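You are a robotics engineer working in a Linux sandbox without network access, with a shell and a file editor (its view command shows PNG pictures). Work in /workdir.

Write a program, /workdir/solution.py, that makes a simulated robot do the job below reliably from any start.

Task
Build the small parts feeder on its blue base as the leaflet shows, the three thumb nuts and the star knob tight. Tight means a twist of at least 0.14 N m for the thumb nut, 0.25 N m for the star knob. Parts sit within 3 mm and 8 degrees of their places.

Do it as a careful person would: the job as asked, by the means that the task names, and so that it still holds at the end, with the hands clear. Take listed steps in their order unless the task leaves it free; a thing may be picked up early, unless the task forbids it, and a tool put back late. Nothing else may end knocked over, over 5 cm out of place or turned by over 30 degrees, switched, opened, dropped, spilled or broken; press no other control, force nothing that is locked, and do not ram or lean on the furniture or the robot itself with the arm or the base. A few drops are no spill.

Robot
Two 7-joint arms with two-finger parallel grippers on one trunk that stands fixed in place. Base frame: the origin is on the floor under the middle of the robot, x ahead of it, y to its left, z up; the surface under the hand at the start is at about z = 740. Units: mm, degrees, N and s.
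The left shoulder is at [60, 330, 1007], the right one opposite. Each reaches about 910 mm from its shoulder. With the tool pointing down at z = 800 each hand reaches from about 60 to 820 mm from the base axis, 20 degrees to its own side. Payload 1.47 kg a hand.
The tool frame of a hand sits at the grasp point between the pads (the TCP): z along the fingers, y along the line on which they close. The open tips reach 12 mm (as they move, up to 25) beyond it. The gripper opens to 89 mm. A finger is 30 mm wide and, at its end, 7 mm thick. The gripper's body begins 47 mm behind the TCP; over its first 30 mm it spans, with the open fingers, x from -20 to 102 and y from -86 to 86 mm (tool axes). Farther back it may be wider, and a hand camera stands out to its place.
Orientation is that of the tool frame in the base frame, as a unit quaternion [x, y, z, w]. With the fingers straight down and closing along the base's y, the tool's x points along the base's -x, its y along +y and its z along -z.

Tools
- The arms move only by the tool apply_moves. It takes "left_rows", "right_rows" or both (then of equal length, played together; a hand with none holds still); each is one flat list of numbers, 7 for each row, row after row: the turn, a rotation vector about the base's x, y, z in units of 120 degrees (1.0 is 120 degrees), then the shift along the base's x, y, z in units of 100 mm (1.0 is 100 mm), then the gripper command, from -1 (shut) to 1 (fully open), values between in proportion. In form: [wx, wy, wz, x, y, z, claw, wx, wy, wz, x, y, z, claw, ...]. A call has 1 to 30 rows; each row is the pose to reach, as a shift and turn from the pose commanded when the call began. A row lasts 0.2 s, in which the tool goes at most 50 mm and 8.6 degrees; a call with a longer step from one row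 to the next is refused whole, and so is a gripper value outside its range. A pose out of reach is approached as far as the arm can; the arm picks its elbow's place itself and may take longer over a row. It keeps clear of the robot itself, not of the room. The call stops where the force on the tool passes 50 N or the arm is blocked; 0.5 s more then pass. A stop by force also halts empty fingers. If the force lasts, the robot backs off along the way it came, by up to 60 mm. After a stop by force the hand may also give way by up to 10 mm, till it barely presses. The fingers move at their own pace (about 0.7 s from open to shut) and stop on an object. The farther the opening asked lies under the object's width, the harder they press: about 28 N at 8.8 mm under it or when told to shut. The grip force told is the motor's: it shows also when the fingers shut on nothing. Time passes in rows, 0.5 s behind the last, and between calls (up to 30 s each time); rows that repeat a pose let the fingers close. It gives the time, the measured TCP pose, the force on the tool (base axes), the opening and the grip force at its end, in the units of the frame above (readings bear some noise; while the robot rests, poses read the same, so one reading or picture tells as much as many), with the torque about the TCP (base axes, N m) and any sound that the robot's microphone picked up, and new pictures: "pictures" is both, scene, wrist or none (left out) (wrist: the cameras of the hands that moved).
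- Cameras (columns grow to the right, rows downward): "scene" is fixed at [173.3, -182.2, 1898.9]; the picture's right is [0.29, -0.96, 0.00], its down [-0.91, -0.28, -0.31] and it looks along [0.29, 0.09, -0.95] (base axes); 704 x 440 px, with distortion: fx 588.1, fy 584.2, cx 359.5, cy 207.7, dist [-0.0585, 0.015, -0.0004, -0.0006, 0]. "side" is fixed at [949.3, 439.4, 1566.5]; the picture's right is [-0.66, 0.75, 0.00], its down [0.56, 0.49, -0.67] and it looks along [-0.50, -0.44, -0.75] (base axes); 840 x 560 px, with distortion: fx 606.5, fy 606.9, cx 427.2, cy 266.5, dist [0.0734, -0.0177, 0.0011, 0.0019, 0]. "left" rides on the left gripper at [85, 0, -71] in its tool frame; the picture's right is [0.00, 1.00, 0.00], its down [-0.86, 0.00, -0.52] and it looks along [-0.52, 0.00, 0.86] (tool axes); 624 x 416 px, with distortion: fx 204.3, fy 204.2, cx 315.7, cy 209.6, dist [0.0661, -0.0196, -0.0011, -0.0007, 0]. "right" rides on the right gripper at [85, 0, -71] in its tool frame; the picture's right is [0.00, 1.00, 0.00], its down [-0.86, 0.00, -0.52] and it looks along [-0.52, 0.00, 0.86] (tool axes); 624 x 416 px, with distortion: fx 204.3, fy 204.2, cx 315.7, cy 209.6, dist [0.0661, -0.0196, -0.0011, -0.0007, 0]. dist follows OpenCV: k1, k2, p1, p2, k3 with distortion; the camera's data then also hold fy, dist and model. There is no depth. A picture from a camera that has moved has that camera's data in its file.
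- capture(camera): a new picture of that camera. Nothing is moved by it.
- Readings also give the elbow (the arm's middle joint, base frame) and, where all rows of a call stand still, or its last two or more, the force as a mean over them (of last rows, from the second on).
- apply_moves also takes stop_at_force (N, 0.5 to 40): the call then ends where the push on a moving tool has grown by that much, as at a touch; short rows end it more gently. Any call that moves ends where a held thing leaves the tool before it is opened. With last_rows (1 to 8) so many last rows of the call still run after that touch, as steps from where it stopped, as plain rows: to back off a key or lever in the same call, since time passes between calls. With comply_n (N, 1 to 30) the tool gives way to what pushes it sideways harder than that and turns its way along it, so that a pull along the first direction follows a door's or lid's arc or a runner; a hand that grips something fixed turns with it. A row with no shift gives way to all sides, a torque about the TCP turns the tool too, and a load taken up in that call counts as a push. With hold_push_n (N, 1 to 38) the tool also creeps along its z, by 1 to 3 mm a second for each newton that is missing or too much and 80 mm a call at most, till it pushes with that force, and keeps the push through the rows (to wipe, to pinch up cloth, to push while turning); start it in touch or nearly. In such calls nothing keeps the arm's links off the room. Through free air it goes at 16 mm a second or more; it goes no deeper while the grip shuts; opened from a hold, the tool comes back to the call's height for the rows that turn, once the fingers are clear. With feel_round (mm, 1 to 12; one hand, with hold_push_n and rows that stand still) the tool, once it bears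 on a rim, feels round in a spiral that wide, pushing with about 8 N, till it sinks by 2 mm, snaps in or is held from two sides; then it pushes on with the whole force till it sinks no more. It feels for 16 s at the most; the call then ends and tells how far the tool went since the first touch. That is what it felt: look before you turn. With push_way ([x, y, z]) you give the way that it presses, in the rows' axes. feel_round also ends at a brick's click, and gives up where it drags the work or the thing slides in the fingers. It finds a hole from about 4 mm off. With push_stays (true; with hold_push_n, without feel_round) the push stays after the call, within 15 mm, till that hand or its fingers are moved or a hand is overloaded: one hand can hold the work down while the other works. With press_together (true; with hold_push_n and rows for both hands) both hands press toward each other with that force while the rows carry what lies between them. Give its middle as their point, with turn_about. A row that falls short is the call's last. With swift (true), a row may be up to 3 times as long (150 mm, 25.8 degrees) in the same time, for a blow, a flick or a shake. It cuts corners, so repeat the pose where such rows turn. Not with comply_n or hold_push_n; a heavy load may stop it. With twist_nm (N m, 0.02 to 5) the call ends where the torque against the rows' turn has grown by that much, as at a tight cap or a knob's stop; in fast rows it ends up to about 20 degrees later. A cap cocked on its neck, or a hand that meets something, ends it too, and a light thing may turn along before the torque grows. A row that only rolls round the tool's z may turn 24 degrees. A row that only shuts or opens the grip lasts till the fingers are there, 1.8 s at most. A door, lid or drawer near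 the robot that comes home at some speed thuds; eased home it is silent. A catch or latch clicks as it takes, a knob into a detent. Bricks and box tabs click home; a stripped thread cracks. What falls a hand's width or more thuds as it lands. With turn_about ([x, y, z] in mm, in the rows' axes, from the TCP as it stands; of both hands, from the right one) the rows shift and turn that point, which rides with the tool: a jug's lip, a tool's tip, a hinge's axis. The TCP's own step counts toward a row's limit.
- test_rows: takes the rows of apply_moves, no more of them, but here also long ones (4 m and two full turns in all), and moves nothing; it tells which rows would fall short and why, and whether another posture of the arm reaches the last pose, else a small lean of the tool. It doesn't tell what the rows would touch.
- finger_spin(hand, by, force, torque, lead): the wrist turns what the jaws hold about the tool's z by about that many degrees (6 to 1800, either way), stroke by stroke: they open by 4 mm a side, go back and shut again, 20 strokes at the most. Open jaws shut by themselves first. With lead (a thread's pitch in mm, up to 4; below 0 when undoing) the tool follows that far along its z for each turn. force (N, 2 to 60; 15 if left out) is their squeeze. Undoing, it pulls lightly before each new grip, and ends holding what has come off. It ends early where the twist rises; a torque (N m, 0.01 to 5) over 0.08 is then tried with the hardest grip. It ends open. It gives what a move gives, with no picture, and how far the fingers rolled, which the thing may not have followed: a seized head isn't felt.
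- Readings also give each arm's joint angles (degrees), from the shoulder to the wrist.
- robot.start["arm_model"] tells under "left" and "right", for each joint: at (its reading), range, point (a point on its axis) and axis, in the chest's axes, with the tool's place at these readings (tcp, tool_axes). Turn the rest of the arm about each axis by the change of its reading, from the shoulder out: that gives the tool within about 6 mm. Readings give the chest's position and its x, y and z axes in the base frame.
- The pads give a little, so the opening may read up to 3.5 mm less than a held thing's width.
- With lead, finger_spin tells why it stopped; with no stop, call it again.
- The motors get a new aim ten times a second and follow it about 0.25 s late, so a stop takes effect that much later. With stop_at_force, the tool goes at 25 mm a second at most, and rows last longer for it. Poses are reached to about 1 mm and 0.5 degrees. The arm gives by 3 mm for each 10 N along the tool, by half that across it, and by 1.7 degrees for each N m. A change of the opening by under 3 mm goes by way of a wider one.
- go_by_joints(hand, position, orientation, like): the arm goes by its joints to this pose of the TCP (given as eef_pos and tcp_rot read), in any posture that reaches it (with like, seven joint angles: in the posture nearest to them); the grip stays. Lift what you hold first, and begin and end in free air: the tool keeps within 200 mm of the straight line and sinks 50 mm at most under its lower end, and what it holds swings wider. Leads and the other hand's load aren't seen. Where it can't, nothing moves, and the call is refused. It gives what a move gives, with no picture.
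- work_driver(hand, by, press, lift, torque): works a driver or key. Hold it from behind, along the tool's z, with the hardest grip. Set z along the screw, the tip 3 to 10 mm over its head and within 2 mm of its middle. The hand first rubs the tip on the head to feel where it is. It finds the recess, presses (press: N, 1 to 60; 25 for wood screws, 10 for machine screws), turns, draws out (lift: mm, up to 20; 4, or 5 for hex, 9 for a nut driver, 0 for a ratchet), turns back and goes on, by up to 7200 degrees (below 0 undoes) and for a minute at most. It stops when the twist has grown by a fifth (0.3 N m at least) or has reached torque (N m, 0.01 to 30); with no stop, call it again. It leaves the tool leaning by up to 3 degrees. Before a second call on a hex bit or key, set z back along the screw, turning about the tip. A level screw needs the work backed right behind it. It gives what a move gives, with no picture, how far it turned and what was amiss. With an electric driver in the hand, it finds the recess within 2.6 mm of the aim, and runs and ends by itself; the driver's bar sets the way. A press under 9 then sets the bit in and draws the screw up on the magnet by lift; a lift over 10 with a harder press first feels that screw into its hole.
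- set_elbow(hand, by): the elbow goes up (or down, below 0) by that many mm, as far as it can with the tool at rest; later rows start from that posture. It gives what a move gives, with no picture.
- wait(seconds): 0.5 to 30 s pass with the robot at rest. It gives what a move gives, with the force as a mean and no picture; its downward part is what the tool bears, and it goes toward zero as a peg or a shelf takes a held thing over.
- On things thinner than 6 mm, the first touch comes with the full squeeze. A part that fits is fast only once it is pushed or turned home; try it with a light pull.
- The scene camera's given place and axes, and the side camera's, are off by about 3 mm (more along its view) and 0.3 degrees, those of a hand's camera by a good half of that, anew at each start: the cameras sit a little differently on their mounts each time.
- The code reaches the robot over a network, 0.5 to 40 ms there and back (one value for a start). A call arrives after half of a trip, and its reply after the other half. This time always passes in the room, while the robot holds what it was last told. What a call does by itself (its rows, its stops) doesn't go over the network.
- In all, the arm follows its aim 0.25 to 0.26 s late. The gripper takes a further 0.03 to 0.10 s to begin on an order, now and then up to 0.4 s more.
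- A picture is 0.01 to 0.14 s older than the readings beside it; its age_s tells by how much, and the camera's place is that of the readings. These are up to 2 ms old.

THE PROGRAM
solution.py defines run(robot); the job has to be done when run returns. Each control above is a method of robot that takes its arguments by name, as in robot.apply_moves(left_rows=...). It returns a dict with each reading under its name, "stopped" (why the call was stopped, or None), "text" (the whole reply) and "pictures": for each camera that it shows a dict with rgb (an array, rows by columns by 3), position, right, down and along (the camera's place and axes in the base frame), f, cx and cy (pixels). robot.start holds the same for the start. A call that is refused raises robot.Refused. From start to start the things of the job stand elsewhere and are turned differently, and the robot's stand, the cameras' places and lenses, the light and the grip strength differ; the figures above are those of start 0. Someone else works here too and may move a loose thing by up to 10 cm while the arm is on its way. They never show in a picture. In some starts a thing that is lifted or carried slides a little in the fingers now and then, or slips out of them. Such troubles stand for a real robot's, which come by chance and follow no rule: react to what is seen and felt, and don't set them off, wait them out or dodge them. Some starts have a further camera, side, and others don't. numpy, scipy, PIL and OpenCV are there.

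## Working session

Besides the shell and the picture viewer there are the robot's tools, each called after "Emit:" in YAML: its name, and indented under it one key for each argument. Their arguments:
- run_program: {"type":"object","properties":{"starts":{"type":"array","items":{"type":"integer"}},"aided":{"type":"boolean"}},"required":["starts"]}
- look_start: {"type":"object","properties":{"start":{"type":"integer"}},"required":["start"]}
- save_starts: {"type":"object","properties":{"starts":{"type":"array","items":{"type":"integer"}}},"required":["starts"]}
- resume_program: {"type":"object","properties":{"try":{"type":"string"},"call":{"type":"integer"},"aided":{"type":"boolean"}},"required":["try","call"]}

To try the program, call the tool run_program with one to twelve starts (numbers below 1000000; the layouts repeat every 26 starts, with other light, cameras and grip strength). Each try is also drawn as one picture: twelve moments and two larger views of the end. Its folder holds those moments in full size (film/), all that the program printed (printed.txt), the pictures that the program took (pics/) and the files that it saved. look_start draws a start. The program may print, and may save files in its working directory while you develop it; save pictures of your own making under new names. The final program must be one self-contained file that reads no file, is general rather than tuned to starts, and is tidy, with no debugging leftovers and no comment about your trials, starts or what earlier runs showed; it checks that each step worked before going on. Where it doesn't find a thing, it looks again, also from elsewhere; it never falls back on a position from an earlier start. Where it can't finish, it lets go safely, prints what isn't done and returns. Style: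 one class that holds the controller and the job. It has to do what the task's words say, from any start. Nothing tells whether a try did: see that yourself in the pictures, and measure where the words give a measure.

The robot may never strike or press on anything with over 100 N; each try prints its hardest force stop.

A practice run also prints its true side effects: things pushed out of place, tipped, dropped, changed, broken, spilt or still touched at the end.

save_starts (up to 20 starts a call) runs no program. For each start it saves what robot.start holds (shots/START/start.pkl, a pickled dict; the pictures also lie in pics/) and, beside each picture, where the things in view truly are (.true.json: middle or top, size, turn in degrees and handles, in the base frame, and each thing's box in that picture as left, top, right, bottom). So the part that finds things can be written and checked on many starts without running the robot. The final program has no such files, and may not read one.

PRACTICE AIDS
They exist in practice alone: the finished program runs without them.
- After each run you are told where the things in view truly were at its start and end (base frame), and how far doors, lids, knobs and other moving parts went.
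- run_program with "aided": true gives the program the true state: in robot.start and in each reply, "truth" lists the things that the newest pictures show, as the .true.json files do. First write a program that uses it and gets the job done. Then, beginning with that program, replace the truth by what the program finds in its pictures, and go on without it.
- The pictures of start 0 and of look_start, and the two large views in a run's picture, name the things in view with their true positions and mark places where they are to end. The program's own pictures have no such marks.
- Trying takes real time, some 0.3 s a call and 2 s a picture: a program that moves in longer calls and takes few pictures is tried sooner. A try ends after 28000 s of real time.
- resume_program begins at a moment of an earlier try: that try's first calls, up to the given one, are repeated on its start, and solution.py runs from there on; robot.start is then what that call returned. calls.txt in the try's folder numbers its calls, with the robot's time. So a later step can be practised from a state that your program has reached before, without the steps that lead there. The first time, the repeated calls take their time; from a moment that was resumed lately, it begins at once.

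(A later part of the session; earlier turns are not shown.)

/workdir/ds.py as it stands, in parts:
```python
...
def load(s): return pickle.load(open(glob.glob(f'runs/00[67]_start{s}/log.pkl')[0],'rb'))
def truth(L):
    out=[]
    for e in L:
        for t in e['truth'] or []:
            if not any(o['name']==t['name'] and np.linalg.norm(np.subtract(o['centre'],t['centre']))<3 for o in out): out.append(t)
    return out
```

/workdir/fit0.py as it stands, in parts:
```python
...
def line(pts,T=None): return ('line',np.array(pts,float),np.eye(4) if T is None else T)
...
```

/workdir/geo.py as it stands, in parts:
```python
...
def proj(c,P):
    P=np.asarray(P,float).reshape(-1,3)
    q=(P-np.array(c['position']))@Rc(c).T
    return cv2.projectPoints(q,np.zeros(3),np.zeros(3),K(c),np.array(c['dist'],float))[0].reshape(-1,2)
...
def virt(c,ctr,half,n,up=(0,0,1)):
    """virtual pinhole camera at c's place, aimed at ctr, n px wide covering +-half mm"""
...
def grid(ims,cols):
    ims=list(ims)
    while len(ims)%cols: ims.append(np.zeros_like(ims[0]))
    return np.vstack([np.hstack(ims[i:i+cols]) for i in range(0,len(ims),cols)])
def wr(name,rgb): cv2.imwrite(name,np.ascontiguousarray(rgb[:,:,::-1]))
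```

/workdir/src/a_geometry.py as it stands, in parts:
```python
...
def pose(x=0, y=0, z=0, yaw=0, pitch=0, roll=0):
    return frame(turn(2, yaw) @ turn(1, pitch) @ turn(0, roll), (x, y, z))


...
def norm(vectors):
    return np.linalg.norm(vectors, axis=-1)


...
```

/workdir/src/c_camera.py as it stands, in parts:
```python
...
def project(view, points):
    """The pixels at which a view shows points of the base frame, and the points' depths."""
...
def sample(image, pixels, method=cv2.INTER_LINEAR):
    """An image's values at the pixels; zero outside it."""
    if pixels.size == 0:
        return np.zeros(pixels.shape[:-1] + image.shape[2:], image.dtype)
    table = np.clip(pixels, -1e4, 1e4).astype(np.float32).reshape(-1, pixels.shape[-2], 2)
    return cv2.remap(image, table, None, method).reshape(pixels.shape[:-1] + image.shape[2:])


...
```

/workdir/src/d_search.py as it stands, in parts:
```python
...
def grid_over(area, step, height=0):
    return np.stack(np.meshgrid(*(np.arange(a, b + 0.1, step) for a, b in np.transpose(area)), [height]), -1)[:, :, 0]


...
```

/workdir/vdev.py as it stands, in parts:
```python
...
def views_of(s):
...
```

```bash
cd /workdir && cat src/d_search.py src/m_motion.py ev.py vdev.py ds.py collect_main.py
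```

```text
# ---------------------------------------------------------------- finding a model in pictures

SPIRAL = np.arange(160)
DIRECTIONS = (turn(2, 137.508 * SPIRAL) @ turn(1, np.degrees(np.arccos(1 - (SPIRAL + 0.5) / 80))))[:, :, 2]
BENCH = np.array([(170, -680), (980, 680)])


def draw_evenly(rows, weights, count):
    """So many rows, picked in proportion to the weights, each with an equal part of their sum."""
    marks = (np.arange(count) * 0.618034 + 0.3) % 1 * weights.sum()
    return np.c_[rows[np.searchsorted(np.cumsum(weights), marks)], np.full(count, weights.sum() / count)]


def showing(model, eye, count, blockers=(), place=pose()):
    """Weighted samples of the edges (point, direction) and the surface (point, material) that an eye sees."""
    edges, surface = exposed(model, eye, blockers, place)
    if len(edges) == 0 or len(surface) == 0:
        return np.zeros((count, 7)), np.zeros((count, 5))
    length = edges[:, 6] * norm(np.cross(edges[:, 3:6], unit(eye - edges[:, :3])))
    area = surface[:, 6] * (surface[:, 3:6] * unit(eye - surface[:, :3])).sum(1)
    return draw_evenly(edges[:, :6], length, count), draw_evenly(surface[:, [0, 1, 2, 7]], area, count)


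def aspects(model):
    """The model's samples from all directions, and the length and area that it shows on average."""
    if not model.aspects:
        found = [showing(model, model.centre + way * (300 + model.radius), 64) for way in DIRECTIONS]
        edges, surface = (np.array(part, np.float32) for part in zip(*found))
        model.aspects = edges, surface, edges[..., -1].sum(1).mean(), surface[..., -1].sum(1).mean()
    return model.aspects


def evidence(model, view, poses, edges, surface, blur):
    """How well a view bears out the samples at each pose, and how much of them it shows."""
    _, _, length, area = aspects(model)
    rotations, origins = poses[:, :3, :3].transpose(0, 2, 1), poses[:, None, :3, 3]
    pixels, depth = project(view, surface[..., :3] @ rotations + origins)
    scale = view.fx / np.maximum(np.median(depth[:, 0]), 60)
    bins = sample(view.bins, pixels, cv2.INTER_NEAREST).astype(int)
    colour = (VOTES[surface[..., 3].astype(int), bins] * surface[..., 4]).mean(1) * 64 / area
    shown = ((bins > 0) * surface[..., 4]).mean(1) * 64 / area
    pixels, step = steps_in_picture(view, edges[..., :3] @ rotations + origins, edges[..., 3:6] @ rotations)
    field, (x, y) = sample(edge_field(view, blur * scale), pixels), np.moveaxis(unit(step), -1, 0)
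    lines = ((field[..., 0] * (y * y - x * x) - 2 * field[..., 1] * x * y) * edges[..., 6]).mean(1) * 64 / length
    weight = min(scale, 1.2) ** 2
    return weight * (2 * lines + colour), weight * shown


def in_view(view, points):
    return sample(view.free, project(view, points)[0]) > 0.5


def rate(model, poses, views, blur, count=64):
    """The evidence for each of many poses; edges may be about blur mm off."""
    edges, surface, _, _ = aspects(model)
    poses, total = poses.astype(np.float32), np.zeros(len(poses))
    centres = poses[:, :3, :3] @ model.centre + poses[:, :3, 3]
    for view in views:
        pixels, depth = project(view, centres)
        margin = (model.radius * view.fx / depth)[:, None] / 2
        inside = ((pixels > -margin) & (pixels < view.rgb.shape[1::-1] + margin)).all(1) & (depth > 40)
        for chosen in np.array_split(np.flatnonzero(inside), inside.sum() // 4000 + 1) if inside.any() else ():
            way = (view.pose[:3, 3] - centres[chosen])[:, None] @ poses[chosen, :3, :3]
            side = (way[:, 0] @ DIRECTIONS.T).argmax(1)
            total[chosen] += evidence(model, view, poses[chosen], edges[side, :count], surface[side, :count], blur)[0]
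    return total


def judge(model, place, views, blockers=(), blur=0.3):
    """The evidence for one pose with all that hides it taken into account, and how much of it shows."""
    total = np.zeros(2)
    for view in views:
        edges, surface = showing(model, apply(inverse(place), view.pose[:3, 3]), 256, blockers, place)
        total += np.ravel(evidence(model, view, place[None], edges[None], surface[None], blur)) * 4
    return total


def nearest_views(views, point, count):
    """The views that show a point largest."""
    views = [view for view in views if in_view(view, point[None])[0]]
    return sorted(views, key=lambda view: norm(view.pose[:3, 3] - point) / view.fx)[:count]


def spread_over(rotations, anchor, spots):
    """All poses with one of the rotations that put a point of the model at one of the spots."""
    poses = np.tile(np.eye(4, dtype=np.float32), (len(rotations), len(spots), 1, 1))
    poses[..., :3, :3] = rotations[:, None]
    poses[..., :3, 3] = spots - (rotations @ anchor)[:, None]
    return poses.reshape(-1, 4, 4)


def lowest(model, poses):
    """The height of the model's lowest point at each pose."""
    return (poses[..., 2, :3] @ model.corners.T).min(-1) + poses[..., 2, 3]


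def grid_over(area, step, height=0):
    return np.stack(np.meshgrid(*(np.arange(a, b + 0.1, step) for a, b in np.transpose(area)), [height]), -1)[:, :, 0]


def distinct(model, poses, scores, count, apart):
    """The best poses that lie so many mm apart from each other."""
    order = np.argsort(-scores)[:4000]
    probes = model.centre + np.eye(3)[3 - (3 if model.period == 360 else 1):] * model.radius * 0.6
    marks = (np.vstack([model.centre, probes]) @ poses[order, :3, :3].transpose(0, 2, 1) + poses[order, None, :3, 3])
    chosen, left = [], np.ones(len(order), bool)
    while left.any() and len(chosen) < count:
        chosen.append(left.argmax())
        left &= norm(marks - marks[chosen[-1]]).max(1) > apart
    return poses[order[chosen]].astype(float)


def climb(model, seeds, views, blurs, freedom, floor=None):
    """Improve poses by rounds of small random changes. Freedom weighs shifts and turns in the model's axes."""
    random = np.random.default_rng(0)
    pivot = pose(*model.centre)
    for blur in blurs:
        size = blur * np.asarray(freedom) * np.repeat([0.8, 70 / model.radius], 3)
        changes = np.array([pivot @ twist(v) @ inverse(pivot) for v in random.normal(size=(48, 6)) * size])
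        changes[0] = np.eye(4)
        trials = seeds[:, None] @ changes
        if floor is not None:
            trials[..., 2, 3] += np.maximum(floor - lowest(model, trials), 0)
        scores = rate(model, trials.reshape(-1, 4, 4), views, blur).reshape(len(seeds), -1)
        seeds = trials[np.arange(len(seeds)), scores.argmax(1)]
    return seeds, scores.max(1)


def colour_layer(views, material, grid):
    """How far the views agree that the points of a grid have a material's colour."""
    votes, weights = 0, 0.3
    for view in views:
        pixels, depth = project(view, grid)
        bins = sample(view.bins, pixels, cv2.INTER_NEAREST).astype(int)
        weight = np.minimum(view.fx / depth, 1) * (bins > 0)
        votes, weights = votes + weight * VOTES[MATERIALS.index(material), bins].clip(-0.3), weights + weight
    return cv2.GaussianBlur(votes / weights, (0, 0), 1.5)


def table_span(views):
    """The near right and the far left corner of the table."""
    grid = grid_over(BENCH, 5, TABLE)
    bare = (colour_layer(views, "table", grid) > 0.05).astype(np.uint8)
    spots = grid[cv2.morphologyEx(bare, cv2.MORPH_OPEN, np.ones((5, 5))) > 0][:, :2]
    return np.array([spots.min(0), spots.max(0)])


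def attitudes(model, tumbled):
    """Rotations to try for a thing that stands upright, or that may have fallen over."""
    step = min(900 / model.radius, 22.5)
    if not tumbled:
        return turn(2, middles(0, model.period or 1, step)[0])
    leans = [turn(1, a) for a in range(0, 181 if model.period < 360 else 360, 30 if model.period else 45)]
    leans += [turn(0, a) for a in (60, 90, 120, -60, -90, -120) if model.period >= 180]
    return np.array([turn(2, yaw) @ rotation for yaw in middles(0, 360, step)[0] for rotation in leans])


def likely_spots(model, views, area, others, count):
    """The point of a model that is searched for, and the likeliest places for it."""
    if model.mark:
        marked = model.surface[model.surface[:, 7] == MATERIALS.index(model.mark)]
        anchor = np.average(marked[:, :3], 0, marked[:, 6])
        grids = np.array([grid_over(area, 3, TABLE + height) for height in range(6, 50, 8)])
        layers = np.array([colour_layer(views, model.mark, grid) for grid in grids])
        best = layers.max(0)
        peaks = (layers == best) & (best == cv2.dilate(best, np.ones((13, 13)))) & (best > 0.02)
        spots = grids[peaks][np.argsort(-layers[peaks])]
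    else:
        anchor, step = model.centre, np.clip(model.radius / 9, 4, 14)
        heights = (2, 10, 16) if model.radius < 20 else (0,)
        grid = np.vstack([grid_over(area, step, TABLE + anchor[2] + z).reshape(-1, 3) for z in heights])
        rotations = attitudes(model, False)[::3] if model.radius > 115 else np.eye(3)[None]
        poses = spread_over(rotations, anchor, grid)
        poses = distinct(model, poses, rate(model, poses, views, step * 0.4, 12), 4 * count, model.radius / 3)
        spots = poses[:, :3, :3] @ anchor + poses[:, :3, 3]
    return anchor, spots[distance(others, spots) > 3][:count]


def polish(model, place, views, blockers=(), reaches=(3, 2, 1.5, 1, 0.7)):
    """Refine a loose thing's pose, and set it level if it stands."""
    spin = 15 if model.period else 0.01
    if model.radius < 60:
        place = refine(model, place, views, reaches, (8, 8, 8, 15, 15, spin), blockers)
    if lean(place) > 9:
        return place
    place = pose(*apply(place, model.centre), yaw=bearing(place[:, 0])) @ pose(*-model.centre)
    return refine(model, place, views, reaches, (8, 8, 8, 0.3, 0.3, spin), blockers)


def find_at(model, anchor, spot, views, others):
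    """The best pose for a model whose anchor is near a spot."""
    views = nearest_views(views, spot, 7)
    small = model.radius < 60
    step = np.clip(model.radius / 7, 4, 12)
    window = grid_over(np.outer((-1, 1), (1, 1)) * step * (1 + (model.radius > 35)), step).reshape(-1, 3)
    poses = spread_over(attitudes(model, bool(model.mark)), anchor, spot + window)
    if model.mark:
        poses[:, 2, 3] += np.maximum(TABLE + 2 - lowest(model, poses), TABLE + 9 - lowest(model, poses)).clip(max=0)
        poses[:, 2, 3] += (TABLE + 1 - lowest(model, poses)).clip(0)
    seeds = distinct(model, poses, rate(model, poses, views, step * 0.5, 24), 14 if small else 6, step * 1.2)
    freedom = (1, 1, 1, 1, 1, 1) if model.mark else (1, 1, small, 0, 0, 1)
    seeds, scores = climb(model, seeds, views, step * np.array([0.5, 0.4, 0.3, 0.2]), freedom, TABLE - 1)
    places = [polish(model, seed, views, others) for seed in distinct(model, seeds, scores, 4, 3)]
    ratings = [judge(model, place, views, others) for place in places]
    best = np.argmax([total for total, _ in ratings])
    return places[best], ratings[best][0] / (ratings[best][1] + 0.3)

    # ------------------------------------------------------------ moving

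    def note(self, reply):
        self.reading.update(reply)
        return reply

    def tool(self, hand):
        """The measured pose of a hand's TCP."""
        rotation = Rotation.from_quat(self.reading[f"{hand}_tcp_rot"]).as_matrix()
        return frame(rotation, self.reading[f"{hand}_eef_pos"])

    def joints(self, hand):
        return np.array(self.reading[f"{hand}_joint angles"])

    def opening(self, hand):
        return float(np.clip(self.reading[f"{hand}_opening"], 0, OPEN))

    def send(self, hand, path, **options):
        """Play a list of tool poses. True if nothing stopped it."""
        for first in range(0, len(path), 30):
            rows = [[*step[3:] / 120, *step[:3] / 100, 2 * self.claw[hand] / OPEN - 1]
                    for step in (difference(goal, self.aim[hand]) for goal in path[first:first + 30])]
            reply = self.note(self.robot.apply_moves(**{f"{hand}_rows": np.ravel(rows).tolist()}, **options))
            self.aim[hand] = path[first:first + 30][-1]
            if reply["stopped"] or "hold_push_n" in options or "comply_n" in options:
                self.aim[hand] = self.tool(hand)
            if reply["stopped"]:
                return False
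        return True

    def glide(self, hand, goal, step=35, **options):
        """Move the tool along a straight line, so many mm a row. True if nothing stopped it."""
        start = self.aim[hand]
        change = difference(goal, start)
        count = int(max(norm(change[:3]) / step, norm(change[3:]) / 8)) + 1
        return self.send(hand, [between(start, goal, (i + 1) / count) for i in range(count)], **options)

    def set_claw(self, hand, opening):
        self.claw[hand] = float(np.clip(opening, 0, OPEN))
        self.send(hand, [self.aim[hand]])

    def settle(self, hand, goal, tolerance=0.35):
        """Correct the tool's place until it reads as the goal; the joints stick a little."""
        for _ in range(4):
            error = difference(goal, self.tool(hand))
            if norm(error[:2]) < tolerance and abs(error[2]) < 2 * tolerance:
                return
            self.send(hand, [shifted(self.aim[hand], np.clip(0.8 * error[:3], -4, 4))])

    def swing_to(self, hand, goal, joints):
        """Go to a pose by the joints. True if the hand got there."""
        try:
            reply = self.note(self.robot.go_by_joints(
                hand=hand, position=goal[:3, 3].tolist(), like=joints.tolist(),
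                orientation=Rotation.from_matrix(goal[:3, :3]).as_quat().tolist()))
        except self.robot.Refused:
            return False
        self.aim[hand] = self.tool(hand) if reply["stopped"] else goal
        return not reply["stopped"]
from vdev import *
import pickle
O={**pickle.load(open('boot0.pkl','rb')),**pickle.load(open('boot1.pkl','rb'))}
ORDER=[('feeder base',1),('leaflet',1),('drive cover',1),('feeder bowl',1),('drive plate',1),('long holder',1),('short holder',1),('magnet coil',1),('spring pack',3),('light gate',1),('track wiper',1),('air jet',1),('thumb nut',3),('centre cone',1),('star knob',1),('clamp washer',1)]
def placed(m,T): return [solid(s.kind,s.size,s.material,T@s.place,False) for s in m.solids]
for s in map(int,sys.argv[1:]):
    V,T=views_of(s)
    for v in V: v.pose=v.given@O[s]['mounts'][v.camera]
    area=table_span(V);others=[];found=[];line=f'{s} {area.tolist()} ';t00=time.time()
    for n,k in ORDER:
        m=SHAPES[n];t0=time.time()
        anchor,spots=likely_spots(m,V,area,others,k+2);t1=time.time()
        near=lambda p:[o for o in others if norm(o.place[:3,3]-p)<norm(o.size)+150]
        c=sorted([find_at(m,anchor,p,V,near(p)) for p in spots],key=lambda c:-c[1]);keep=[]
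        for P,q in c:
            if all(norm(apply(P,m.centre)-apply(K,m.centre))>m.radius*.6 for K,_ in keep): keep.append((P,q))
        line+=f'\n  {n}: '
        for P,q in keep[:k]:
            others+=placed(m,P);found.append((n,P,q));ctr=apply(P,m.centre)
            tt=[t for t in T if t['name'].endswith(n)]
            if tt:
                t=min(tt,key=lambda t:norm(ctr-t['centre']));e=norm(ctr-t['centre'])
                dy=wrap((bearing(P[:,0])-t['yaw']-180*(n in PINS))*360/m.period)*m.period/360 if m.period and t['tilt']<20 else 0
                line+=f'q{q:.2f} e{e:.1f} t{lean(P):.0f}/{t["tilt"]} y{dy:.0f}'+(' BAD' if e>(8 if n=='feeder bowl' else 3) or abs(lean(P)-t['tilt'])>8 or abs(dy)>6 else '')+'; '
            else: line+=f'q{q:.2f} {ctr.round(1)} {bearing(P[:,0]):.1f} t{lean(P):.0f}; '
        line+=f' next {[round(float(q),2) for P,q in keep[k:]]} ({t1-t0:.1f}+{time.time()-t1:.1f}s)'
    print(line,round(time.time()-t00),flush=True)
    pickle.dump(found,open(f'v/found{s}.pkl','wb'))
    geo.wr(f'v/f{s}.png',overlay(V[0],[(SHAPES[n],P) for n,P,q in found],2))
# offline helpers (development only)
import numpy as np, cv2, time, os, sys
for f in ('a_geometry','b_arm','c_camera'):
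    exec(open(f'/workdir/src/{f}.py').read())
if os.path.exists('/workdir/src/d_search.py'): exec(open('/workdir/src/d_search.py').read())
if 'BINS' not in globals():
    BINS=32; COLOUR_SPAN=np.array([(-1.6,-1.6,-2.6),(1.2,1.6,0.9)]); FAINT_EDGE=0.02
import ds, geo
np.set_printoptions(suppress=True,precision=2,linewidth=200)
def robot_solids(st,cam):
    out=[]
    for h in HANDS:
        T=frame(Rotation.from_quat(st[h+'_tcp_rot']).as_matrix(),st[h+'_eef_pos'])
        g=gripper(min(st[h+'_opening'],89))
        if h==cam: g=g[:10]
        out+=[solid(s.kind,s.size,s.material,T@s.place,False) for s in g]
        b=skeleton(h,st[h+'_joint angles'])[0]
        if h!=cam: out+=[ring(0,85,(-50,norm(q-p)+50),'white',frame(swing((0,0,1),q-p),p)) for p,q in zip(b,b[1:])]
    return out
def views_of(s):
    L=ds.load(s);ref={};V=[]
    for e in L:
        v=bare_view(e['cam'],e['pic']);v.tag=e['tag'];v.st=e['st']
        if e['tag']=='survey' or e['cam'] in('scene','side'): ref.setdefault(e['cam'],[]).append(table_colour(v))
        V.append(v)
    ref={k:np.median(r,0) for k,r in ref.items()}
    for v in V: develop(v,ref[v.camera],robot_solids(v.st,v.camera));v.ref=ref[v.camera]
    return V,ds.truth(L)
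def true_pose(t):
    n={'small feeder bowl':'feeder bowl'}.get(t['name'],t['name']);m=SHAPES[n]
    yaw=t['yaw']+(180 if n in PINS else 0)
    return n,pose(*t['centre'],yaw=yaw)@pose(*-m.centre)
def draw(v,items,ctr,half,n=260):
    c=dict(position=v.pose[:3,3],right=v.pose[:3,0],down=v.pose[:3,1],along=v.pose[:3,2],f=v.fx,fy=v.fy,cx=v.cx,cy=v.cy,dist=np.array(v.dist),rgb=v.rgb)
    w=geo.virt(c,ctr,half,n,up=(1,0.01,0.3));im=np.ascontiguousarray(w['rgb'])
    for m,T in items:
        e=exposed(m,apply(inverse(T),v.pose[:3,3]))[0]
        if len(e):
            for u in geo.proj(w,apply(T,e[:,:3])): cv2.circle(im,tuple(np.clip(np.round(u*8),-1e5,1e5).astype(int)),7,(255,0,0),-1,cv2.LINE_AA,3)
    return im
def overlay(v,items,scale=1):
    im=cv2.resize(v.rgb,None,fx=scale,fy=scale,interpolation=cv2.INTER_CUBIC)
    for m,T in items:
        e=exposed(m,apply(inverse(T),v.pose[:3,3]))[0]
        for u in (project(v,apply(T,e[:,:3]))[0]+.5)*scale-.5: cv2.circle(im,tuple(np.clip(np.round(u*8),-1e5,1e5).astype(int)),5,(255,0,0),-1,cv2.LINE_AA,3)
    return im
import pickle,glob,numpy as np
STARTS=[26,27,28,29,31,34,36,37,40,41,42,43,44,45,49,50]
def load(s): return pickle.load(open(glob.glob(f'runs/00[67]_start{s}/log.pkl')[0],'rb'))
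def truth(L):
    out=[]
    for e in L:
        for t in e['truth'] or []:
            if not any(o['name']==t['name'] and np.linalg.norm(np.subtract(o['centre'],t['centre']))<3 for o in out): out.append(t)
    return out


class C:
#METHODS
    def __init__(self, robot):
        self.robot, self.reading = robot, dict(robot.start)
        self.aim = {h: self.tool(h) for h in HANDS}
        self.claw = {h: OPEN for h in HANDS}
        self.log = []

    def snap(self, cam, tag):
        r = self.robot.capture(camera=cam)
        self.log.append(dict(tag=tag, cam=cam, pic=r['pictures'][cam], truth=r.get('truth'), st={k: v for k, v in self.reading.items() if k not in ('pictures', 'text', 'arm_model', 'truth')}))
        return r

    def go(self, h, T):
        q = posture(h, T)
        if q is None:
            print('no ik', h, T[:3, 3]); return False
        t = self.reading['t']
        ok = self.swing_to(h, T, q)
        e0 = difference(self.tool(h), T)
        self.send(h, [T])
        print(h, ok, q.round(), (self.joints(h) - q).round(), e0[:3].round(1), difference(self.tool(h), T)[:3].round(1), round(self.reading['t'] - t, 1))
        return ok


def run(robot):
    import pickle, time
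    np.set_printoptions(suppress=True, linewidth=200)
    t0 = time.time()
    c = C(robot)
    for h in HANDS:
        c.go(h, PARK[h])
    truth = []
    for cam in robot.start['pictures']:
        truth += c.snap(cam, 'park').get('truth') or []
    b = [t for t in truth if t['name'] == 'feeder base'][0]
    base = pose(*b['centre'][:2], 774)
    for h in HANDS:
        s = -SIDE[h]
        for x, y, tilt in ((340, 400, 0), (540, 400, 22), (540, 130, 22), (340, 130, 0)):
            T = pose(x, s * y, 945, pitch=-tilt) @ pose(yaw=180) @ DOWN
            if c.go(h, T): c.snap(h, 'survey')
        az = bearing(base[:3, 3] - SHOULDER[h])
        for yaw, tilt, dist in ((-130, 0, 230), (-45, -15, 200), (45, -15, 230), (130, 0, 200)):
            for extra in (0, -15, -30):
                R = pose(yaw=az) @ pose(pitch=extra) @ pose(yaw=180 + yaw) @ pose(pitch=tilt) @ DOWN
                T = frame(R[:3, :3], base[:3, 3] - (R @ HAND_CAMERA)[:3, 2] * dist - R[:3, :3] @ HAND_CAMERA[:3, 3])
                if posture(h, T) is not None: break
            if c.go(h, T): c.snap(h, 'base')
        c.go(h, raised(c.aim[h], 80))
        c.go(h, PARK[h])
    print('wall', t0, time.time())
    pickle.dump(c.log, open('log.pkl', 'wb'))
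```

View /workdir/v/leaf.png

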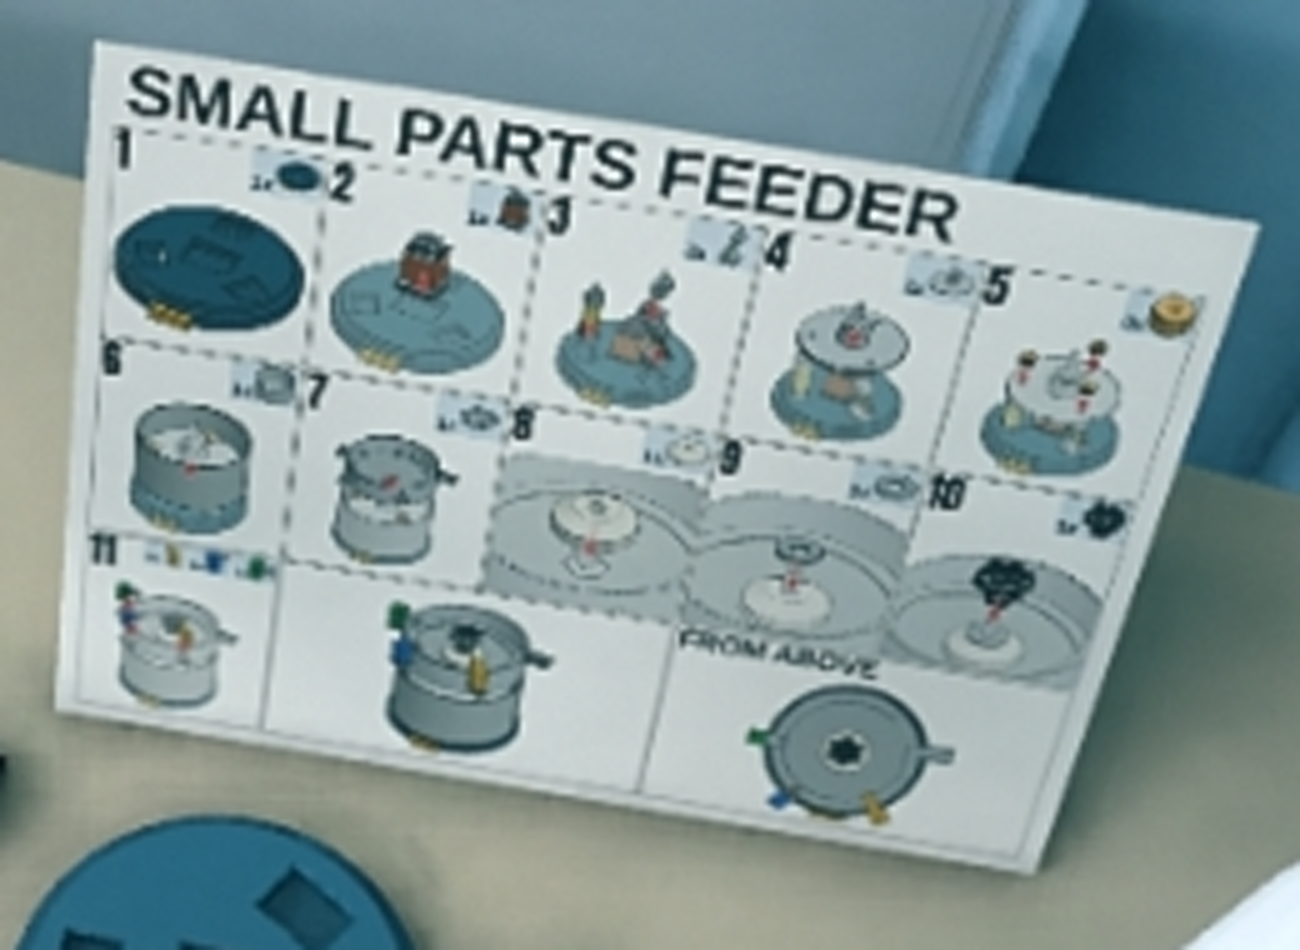

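View /workdir/start0/pics/000_scene.png

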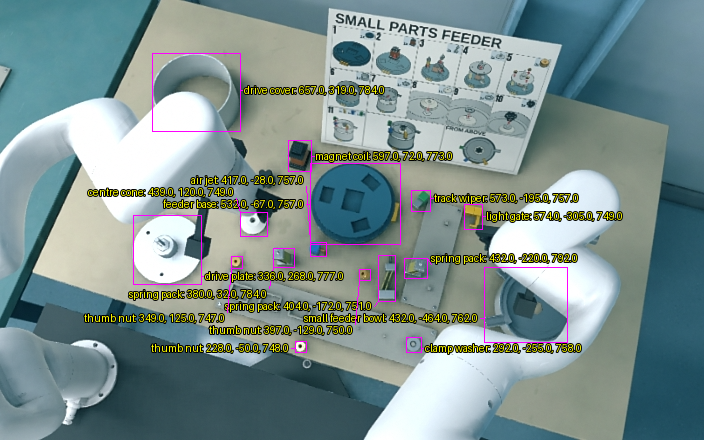

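```bash
cd /workdir && cat geo.py tr.py show1.py; python3 -c "
import ds
L=ds.load(26);T=ds.truth(L)
for t in T: print(t)
"; ls v | head -100; ls runs runs/007_start40
```

```text
import numpy as np, cv2, json, pickle
def K(c): return np.array([[c['f'],0,c['cx']],[0,c.get('fy',c['f']),c['cy']],[0,0,1.]])
def Rc(c):
    R=np.array([c['right'],c['down'],c['along']],float)
    u,s,v=np.linalg.svd(R); return u@v
def proj(c,P):
    P=np.asarray(P,float).reshape(-1,3)
    q=(P-np.array(c['position']))@Rc(c).T
    return cv2.projectPoints(q,np.zeros(3),np.zeros(3),K(c),np.array(c['dist'],float))[0].reshape(-1,2)
def rays(c,uv):
    uv=np.asarray(uv,float).reshape(-1,1,2)
    n=cv2.undistortPointsIter(uv,K(c),np.array(c['dist'],float),None,None,(3,30,1e-8)).reshape(-1,2)
    d=np.c_[n,np.ones(len(n))]@Rc(c)
    return d/np.linalg.norm(d,axis=1)[:,None]
def onz(c,uv,z):
    d=rays(c,uv);p=np.array(c['position'])
    return p+d*((z-p[2])/d[:,2])[:,None]
def tri(obs):
    A=np.zeros((3,3));b=np.zeros(3)
    for c,uv in obs:
        d=rays(c,[uv])[0];M=np.eye(3)-np.outer(d,d);A+=M;b+=M@np.array(c['position'])
    return np.linalg.solve(A,b)
def virt(c,ctr,half,n,up=(0,0,1)):
    """virtual pinhole camera at c's place, aimed at ctr, n px wide covering +-half mm"""
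    p=np.array(c['position'],float);a=np.array(ctr,float)-p;d=np.linalg.norm(a);a/=d
    r=np.cross(a,up); r/=np.linalg.norm(r); dn=np.cross(a,r); f=n/2/half*d
    g=(np.arange(n)-(n-1)/2)/f
    P=p+a+g[None,:,None]*r+g[:,None,None]*dn
    uv=proj(c,P).reshape(n,n,2).astype(np.float32)
    im=cv2.remap(c['rgb'],uv[...,0],uv[...,1],cv2.INTER_CUBIC)
    return dict(position=p,right=r,down=dn,along=a,f=f,fy=f,cx=(n-1)/2,cy=(n-1)/2,dist=np.zeros(5),rgb=im)
def grid(ims,cols):
    ims=list(ims)
    while len(ims)%cols: ims.append(np.zeros_like(ims[0]))
    return np.vstack([np.hstack(ims[i:i+cols]) for i in range(0,len(ims),cols)])
def wr(name,rgb): cv2.imwrite(name,np.ascontiguousarray(rgb[:,:,::-1]))
import json,glob,collections
def truth(i):
    out=[]
    for f in sorted(glob.glob(f'shots/{i}/pics/*.true.json')):
        for t in json.load(open(f))['things']:
            if not any(o['name']==t['name'] and o['centre']==t['centre'] for o in out): out.append(t)
    return out
if __name__=='__main__':
    d=collections.defaultdict(list)
    for i in range(26):
        for t in truth(i): d[t['name']].append((i,t))
    for n,l in d.items():
        print('==',n,len(l),set(tuple(t['size']) for i,t in l), set(k for i,t in l for k in t))
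        print(' '.join('%d:(%d,%d,%d y%d t%d)'%(i,*t['centre'],t['yaw'],t['tilt']) for i,t in l))
from geo import *
import sys
L=pickle.load(open('runs/004_start0/log.pkl','rb'))
T=json.load(open('shots/0/pics/000_side.true.json'))['things']
T.append(dict(name='star knob',centre=[530,124,757],size=[42,42,34],tilt=0,yaw=0,foot_top_z=[740,775]))
def views(k): return [e for e in L if e['name'].startswith(f'{k}|')]
if __name__=='__main__':
  for k,t in enumerate(T):
    ims=[virt(e['pic'],t['centre'],max(t['size'])*0.72,390)['rgb'] for e in views(k)]
    ims=ims[0::2]+ims[1::2]
    print(k,t['name'],len(ims))
    wr(f'v/p{k}.png',grid(ims,4))
{'name': 'feeder base', 'centre': [532.0, -67.0, 757.0], 'size': [172.0, 179.0, 34.0], 'yaw': 3.0, 'tilt': 0, 'foot_top_z': [740.0, 774.0]}
{'name': 'magnet coil', 'centre': [597.0, 72.0, 773.0], 'size': [44.0, 36.0, 66.0], 'yaw': -1.0, 'tilt': 0, 'foot_top_z': [740.0, 806.0]}
{'name': 'spring pack', 'centre': [380.0, 32.0, 784.0], 'size': [33.0, 22.0, 89.0], 'yaw': 106.0, 'tilt': 0, 'foot_top_z': [740.0, 829.0]}
{'name': 'spring pack', 'centre': [432.0, -220.0, 792.0], 'size': [33.0, 22.0, 89.0], 'yaw': -89.0, 'tilt': 0, 'foot_top_z': [748.0, 837.0]}
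{'name': 'spring pack', 'centre': [404.0, -172.0, 751.0], 'size': [33.0, 22.0, 89.0], 'yaw': -75.0, 'tilt': 90, 'foot_top_z': [740.0, 762.0]}
{'name': 'drive plate', 'centre': [336.0, 268.0, 777.0], 'size': [144.0, 144.0, 75.0], 'yaw': 107.0, 'tilt': 0, 'foot_top_z': [740.0, 815.0]}
{'name': 'drive cover', 'centre': [657.0, 319.0, 784.0], 'size': [164.0, 164.0, 88.0], 'yaw': -97.0, 'tilt': 0, 'foot_top_z': [740.0, 828.0]}
{'name': 'small feeder bowl', 'centre': [433.0, -464.0, 762.0], 'size': [217.0, 172.0, 44.0], 'yaw': 115.0, 'tilt': 0, 'foot_top_z': [740.0, 784.0]}
{'name': 'centre cone', 'centre': [439.0, 120.0, 749.0], 'size': [54.0, 54.0, 18.0], 'yaw': 75.0, 'tilt': 0, 'foot_top_z': [740.0, 758.0]}
{'name': 'clamp washer', 'centre': [292.0, -255.0, 758.0], 'size': [28.0, 28.0, 3.0], 'yaw': -90.0, 'tilt': 0, 'foot_top_z': [756.0, 759.0]}
{'name': 'track wiper', 'centre': [573.0, -194.0, 757.0], 'size': [36.0, 18.0, 34.0], 'yaw': -26.0, 'tilt': 0, 'foot_top_z': [740.0, 774.0]}
{'name': 'air jet', 'centre': [417.0, -28.0, 757.0], 'size': [35.0, 18.0, 34.0], 'yaw': 86.0, 'tilt': 0, 'foot_top_z': [740.0, 774.0]}
{'name': 'light gate', 'centre': [574.0, -305.0, 749.0], 'size': [43.0, 18.0, 34.0], 'yaw': 3.0, 'tilt': 90, 'foot_top_z': [740.0, 758.0]}
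{'name': 'thumb nut', 'centre': [228.0, -50.0, 748.0], 'size': [19.0, 19.0, 15.0], 'yaw': 13.0, 'tilt': 180, 'foot_top_z': [740.0, 755.0]}
{'name': 'thumb nut', 'centre': [349.0, 125.0, 747.0], 'size': [19.0, 19.0, 15.0], 'yaw': 64.0, 'tilt': 0, 'foot_top_z': [740.0, 755.0]}
{'name': 'thumb nut', 'centre': [397.0, -129.0, 750.0], 'size': [19.0, 19.0, 15.0], 'yaw': 92.0, 'tilt': 43, 'foot_top_z': [737.0, 762.0]}
a.png
b.png
f40.png
f43.png
found40.pkl
found43.pkl
l1.png
l2.png
l3.png
leaf.png
m0.png
m12.png
m18.png
m24.png
m6.png
p0.png
p1.png
p10.png
p11.png
p12.png
p13.png
p14.png
p15.png
p16.png
p2.png
p3.png
p4.png
p5.png
p6.png
p7.png
p8.png
p9.png
runs:
003_start0
004_start0
005_start0
006_start26
006_start27
006_start28
006_start29
007_start31
007_start34
007_start36
007_start37
007_start40
007_start41
007_start42
007_start43
007_start44
007_start45
007_start49
007_start50

runs/007_start40:
calls.txt
film
film.png
log.pkl
pics
printed.txt
solution.py
```

```bash
cd /workdir && df -h . | tail -1; ls runs/007_start40/pics | head -8; cat runs/007_start40/pics/$(ls runs/007_start40/pics | grep json | sed -n 8p) | head -c 900; echo; cat > ortho.py <<'E'
from vdev import *
import pickle
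O={**pickle.load(open('boot0.pkl','rb')),**pickle.load(open('boot1.pkl','rb'))}
def ortho(V,area,z,step=0.5,n=1):
    g=grid_over(area,step,z);acc=0;ws=0
    for v in V:
        p,d=project(v,g);w=sample(v.free,p)*(v.fx/norm(g-v.pose[:3,3]))**12
        acc=acc+sample((v.rgb/v.ref*150).astype(np.float32),p,cv2.INTER_CUBIC)*w[...,None];ws=ws+w[...,None]
    return np.clip(acc/(ws+1e-12),0,255).astype(np.uint8)
if __name__=='__main__':
    ims=[]
    for s in map(int,sys.argv[1:]):
        V,T=views_of(s)
        for v in V: v.pose=v.given@O[s]['mounts'][v.camera]
        w=[t for t in T if t['name']=='clamp washer'][0];print(s,w)
        c=np.array(w['centre'][:2])
        im=ortho(V,np.array([c+(-70,-70),c+(330,430)]),748,0.8)
        for k in range(-50,431,50):
            cv2.putText(im,str(k),(0,int((k+70)/.8)+4),0,0.35,(255,0,0));cv2.line(im,(22,int((k+70)/.8)),(30,int((k+70)/.8)),(255,0,0))
            cv2.putText(im,str(k),(int((k+70)/.8)-8,10),0,0.35,(255,0,0));cv2.line(im,(int((k+70)/.8),12),(int((k+70)/.8),20),(255,0,0))
        ims.append(im)
    geo.wr('v/a.png',geo.grid(ims,3))
E
export OMP_NUM_THREADS=1 OPENBLAS_NUM_THREADS=1; python3 ortho.py 27 28 29 40 43 45
```

```text
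/dev/vda        252G  2.3G   79G   3% /
000_left.json
000_left.png
000_right.json
000_right.png
000_scene.json
000_scene.png
000_side.json
000_side.png
{"position": [777.2, 1117.9, 1713.0], "right": [-0.9381, 0.3465, 0.0], "down": [0.2115, 0.5726, -0.7921], "along": [-0.2744, -0.743, -0.6104], "f": 769.1, "cx": 427.2, "cy": 266.5, "fy": 769.7, "dist": [0.0734, -0.0177, 0.0011, 0.0019, 0], "model": "radial", "age_s": 0.03}
27 {'name': 'clamp washer', 'centre': [342.0, -305.0, 758.0], 'size': [28.0, 28.0, 3.0], 'yaw': -90.0, 'tilt': 0, 'foot_top_z': [756.0, 759.0]}
28 {'name': 'clamp washer', 'centre': [292.0, -255.0, 758.0], 'size': [28.0, 28.0, 3.0], 'yaw': -90.0, 'tilt': 0, 'foot_top_z': [756.0, 759.0]}
29 {'name': 'clamp washer', 'centre': [392.0, -155.0, 758.0], 'size': [28.0, 28.0, 3.0], 'yaw': -90.0, 'tilt': 0, 'foot_top_z': [756.0, 759.0]}
40 {'name': 'clamp washer', 'centre': [292.0, -205.0, 758.0], 'size': [28.0, 28.0, 3.0], 'yaw': -90.0, 'tilt': 0, 'foot_top_z': [756.0, 759.0]}
43 {'name': 'clamp washer', 'centre': [292.0, -255.0, 758.0], 'size': [28.0, 28.0, 3.0], 'yaw': -90.0, 'tilt': 0, 'foot_top_z': [756.0, 759.0]}
45 {'name': 'clamp washer', 'centre': [492.0, -255.0, 758.0], 'size': [28.0, 28.0, 3.0], 'yaw': -90.0, 'tilt': 0, 'foot_top_z': [756.0, 759.0]}
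```

View /workdir/v/a.png

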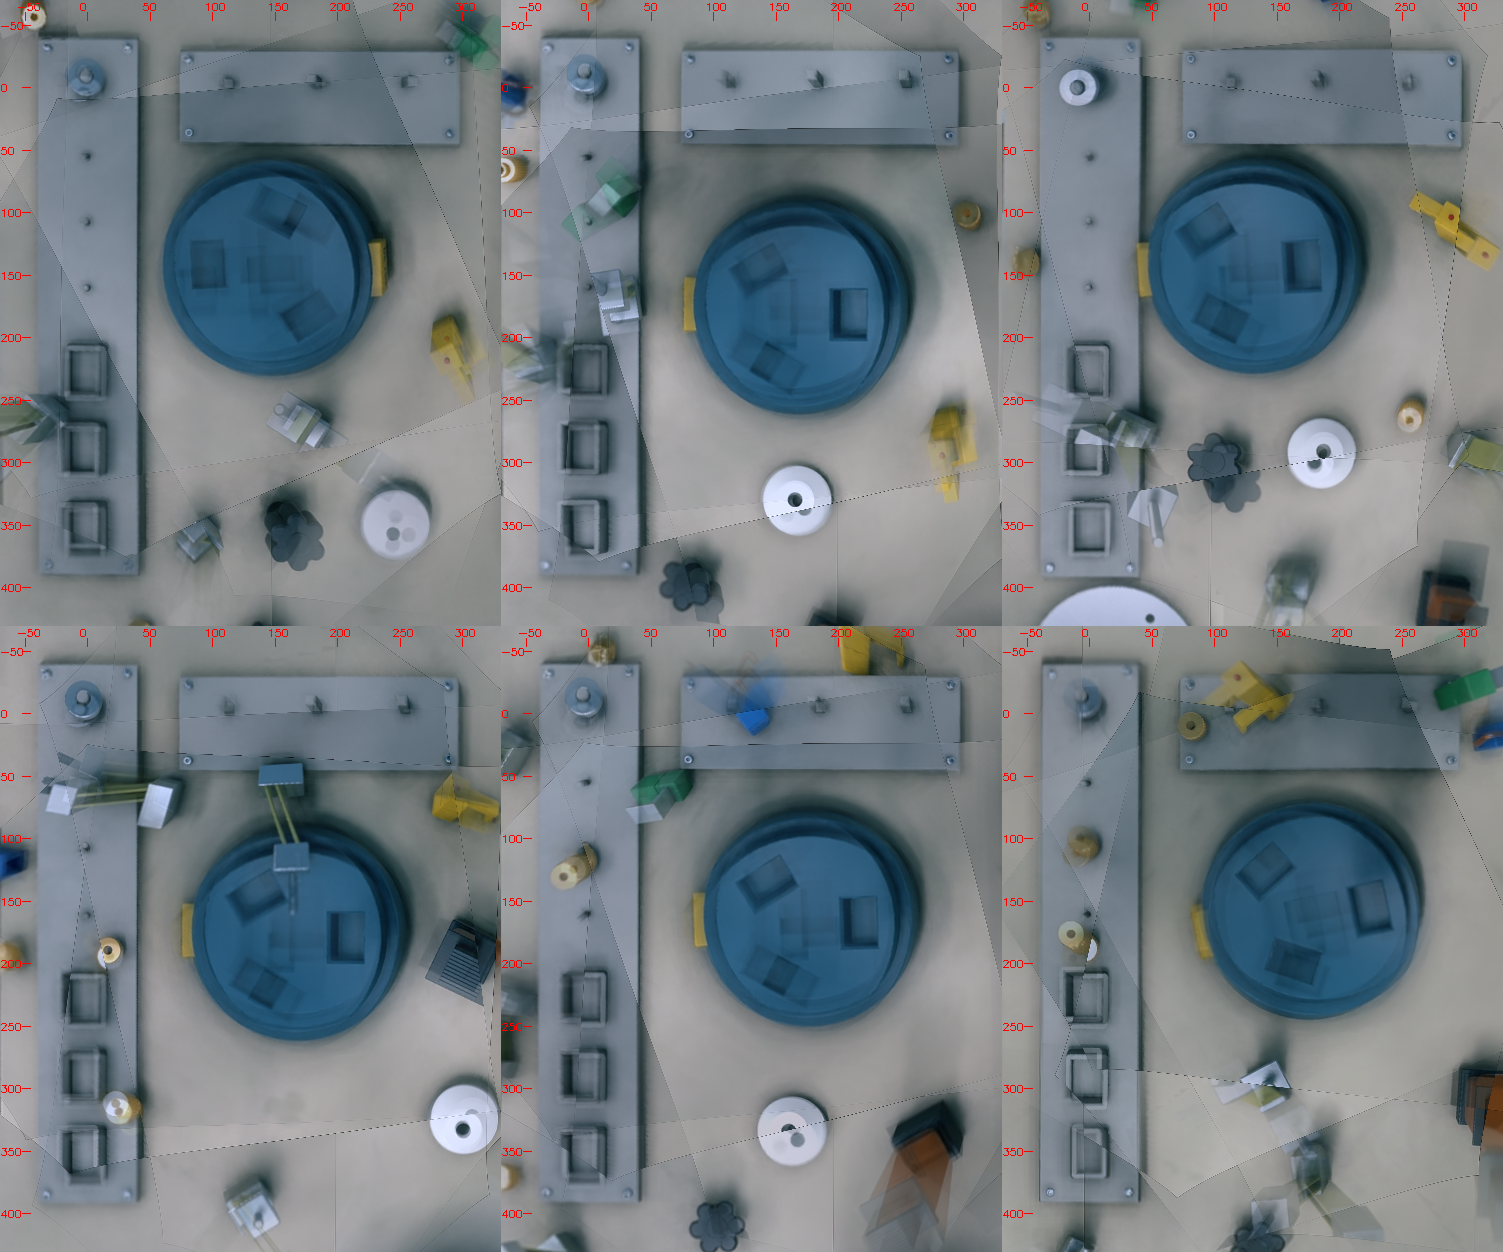

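```bash
cd /workdir && export OMP_NUM_THREADS=1 OPENBLAS_NUM_THREADS=1; python3 - <<'E'
from show1 import *
k=[i for i,t in enumerate(T) if t['name']=='clamp washer'][0];print(k,T[k])
ims=[]
for ctr,half in (((292,-255,758),28),((292,-255+55,752),22),((292,-255+227,752),36),((292+184,-255,752),24)):
    vs=sorted(L,key=lambda e:np.linalg.norm(np.array(e['pic']['position'])-ctr))
    out=[]
    for e in vs:
        u=proj(e['pic'],ctr)[0];d=np.array(ctr)-e['pic']['position']
        if 40<u[0]<580 and 30<u[1]<250 and np.dot(d,e['pic']['along'])>0 and abs(d[2])/np.linalg.norm(d)<0.86: out.append(virt(e['pic'],ctr,half,280)['rgb'])
        if len(out)==5: break
    while len(out)<5: out.append(np.zeros((280,280,3),np.uint8))
    ims+=out
wr('v/a.png',grid(ims,5))
E
```

```text
9 {'name': 'clamp washer', 'centre': [292.0, -255.0, 758.0], 'size': [28.0, 28.0, 3.0], 'yaw': -90.0, 'tilt': 0, 'foot_top_z': [756.0, 759.0], 'box': [376, 177, 390, 187]}
```

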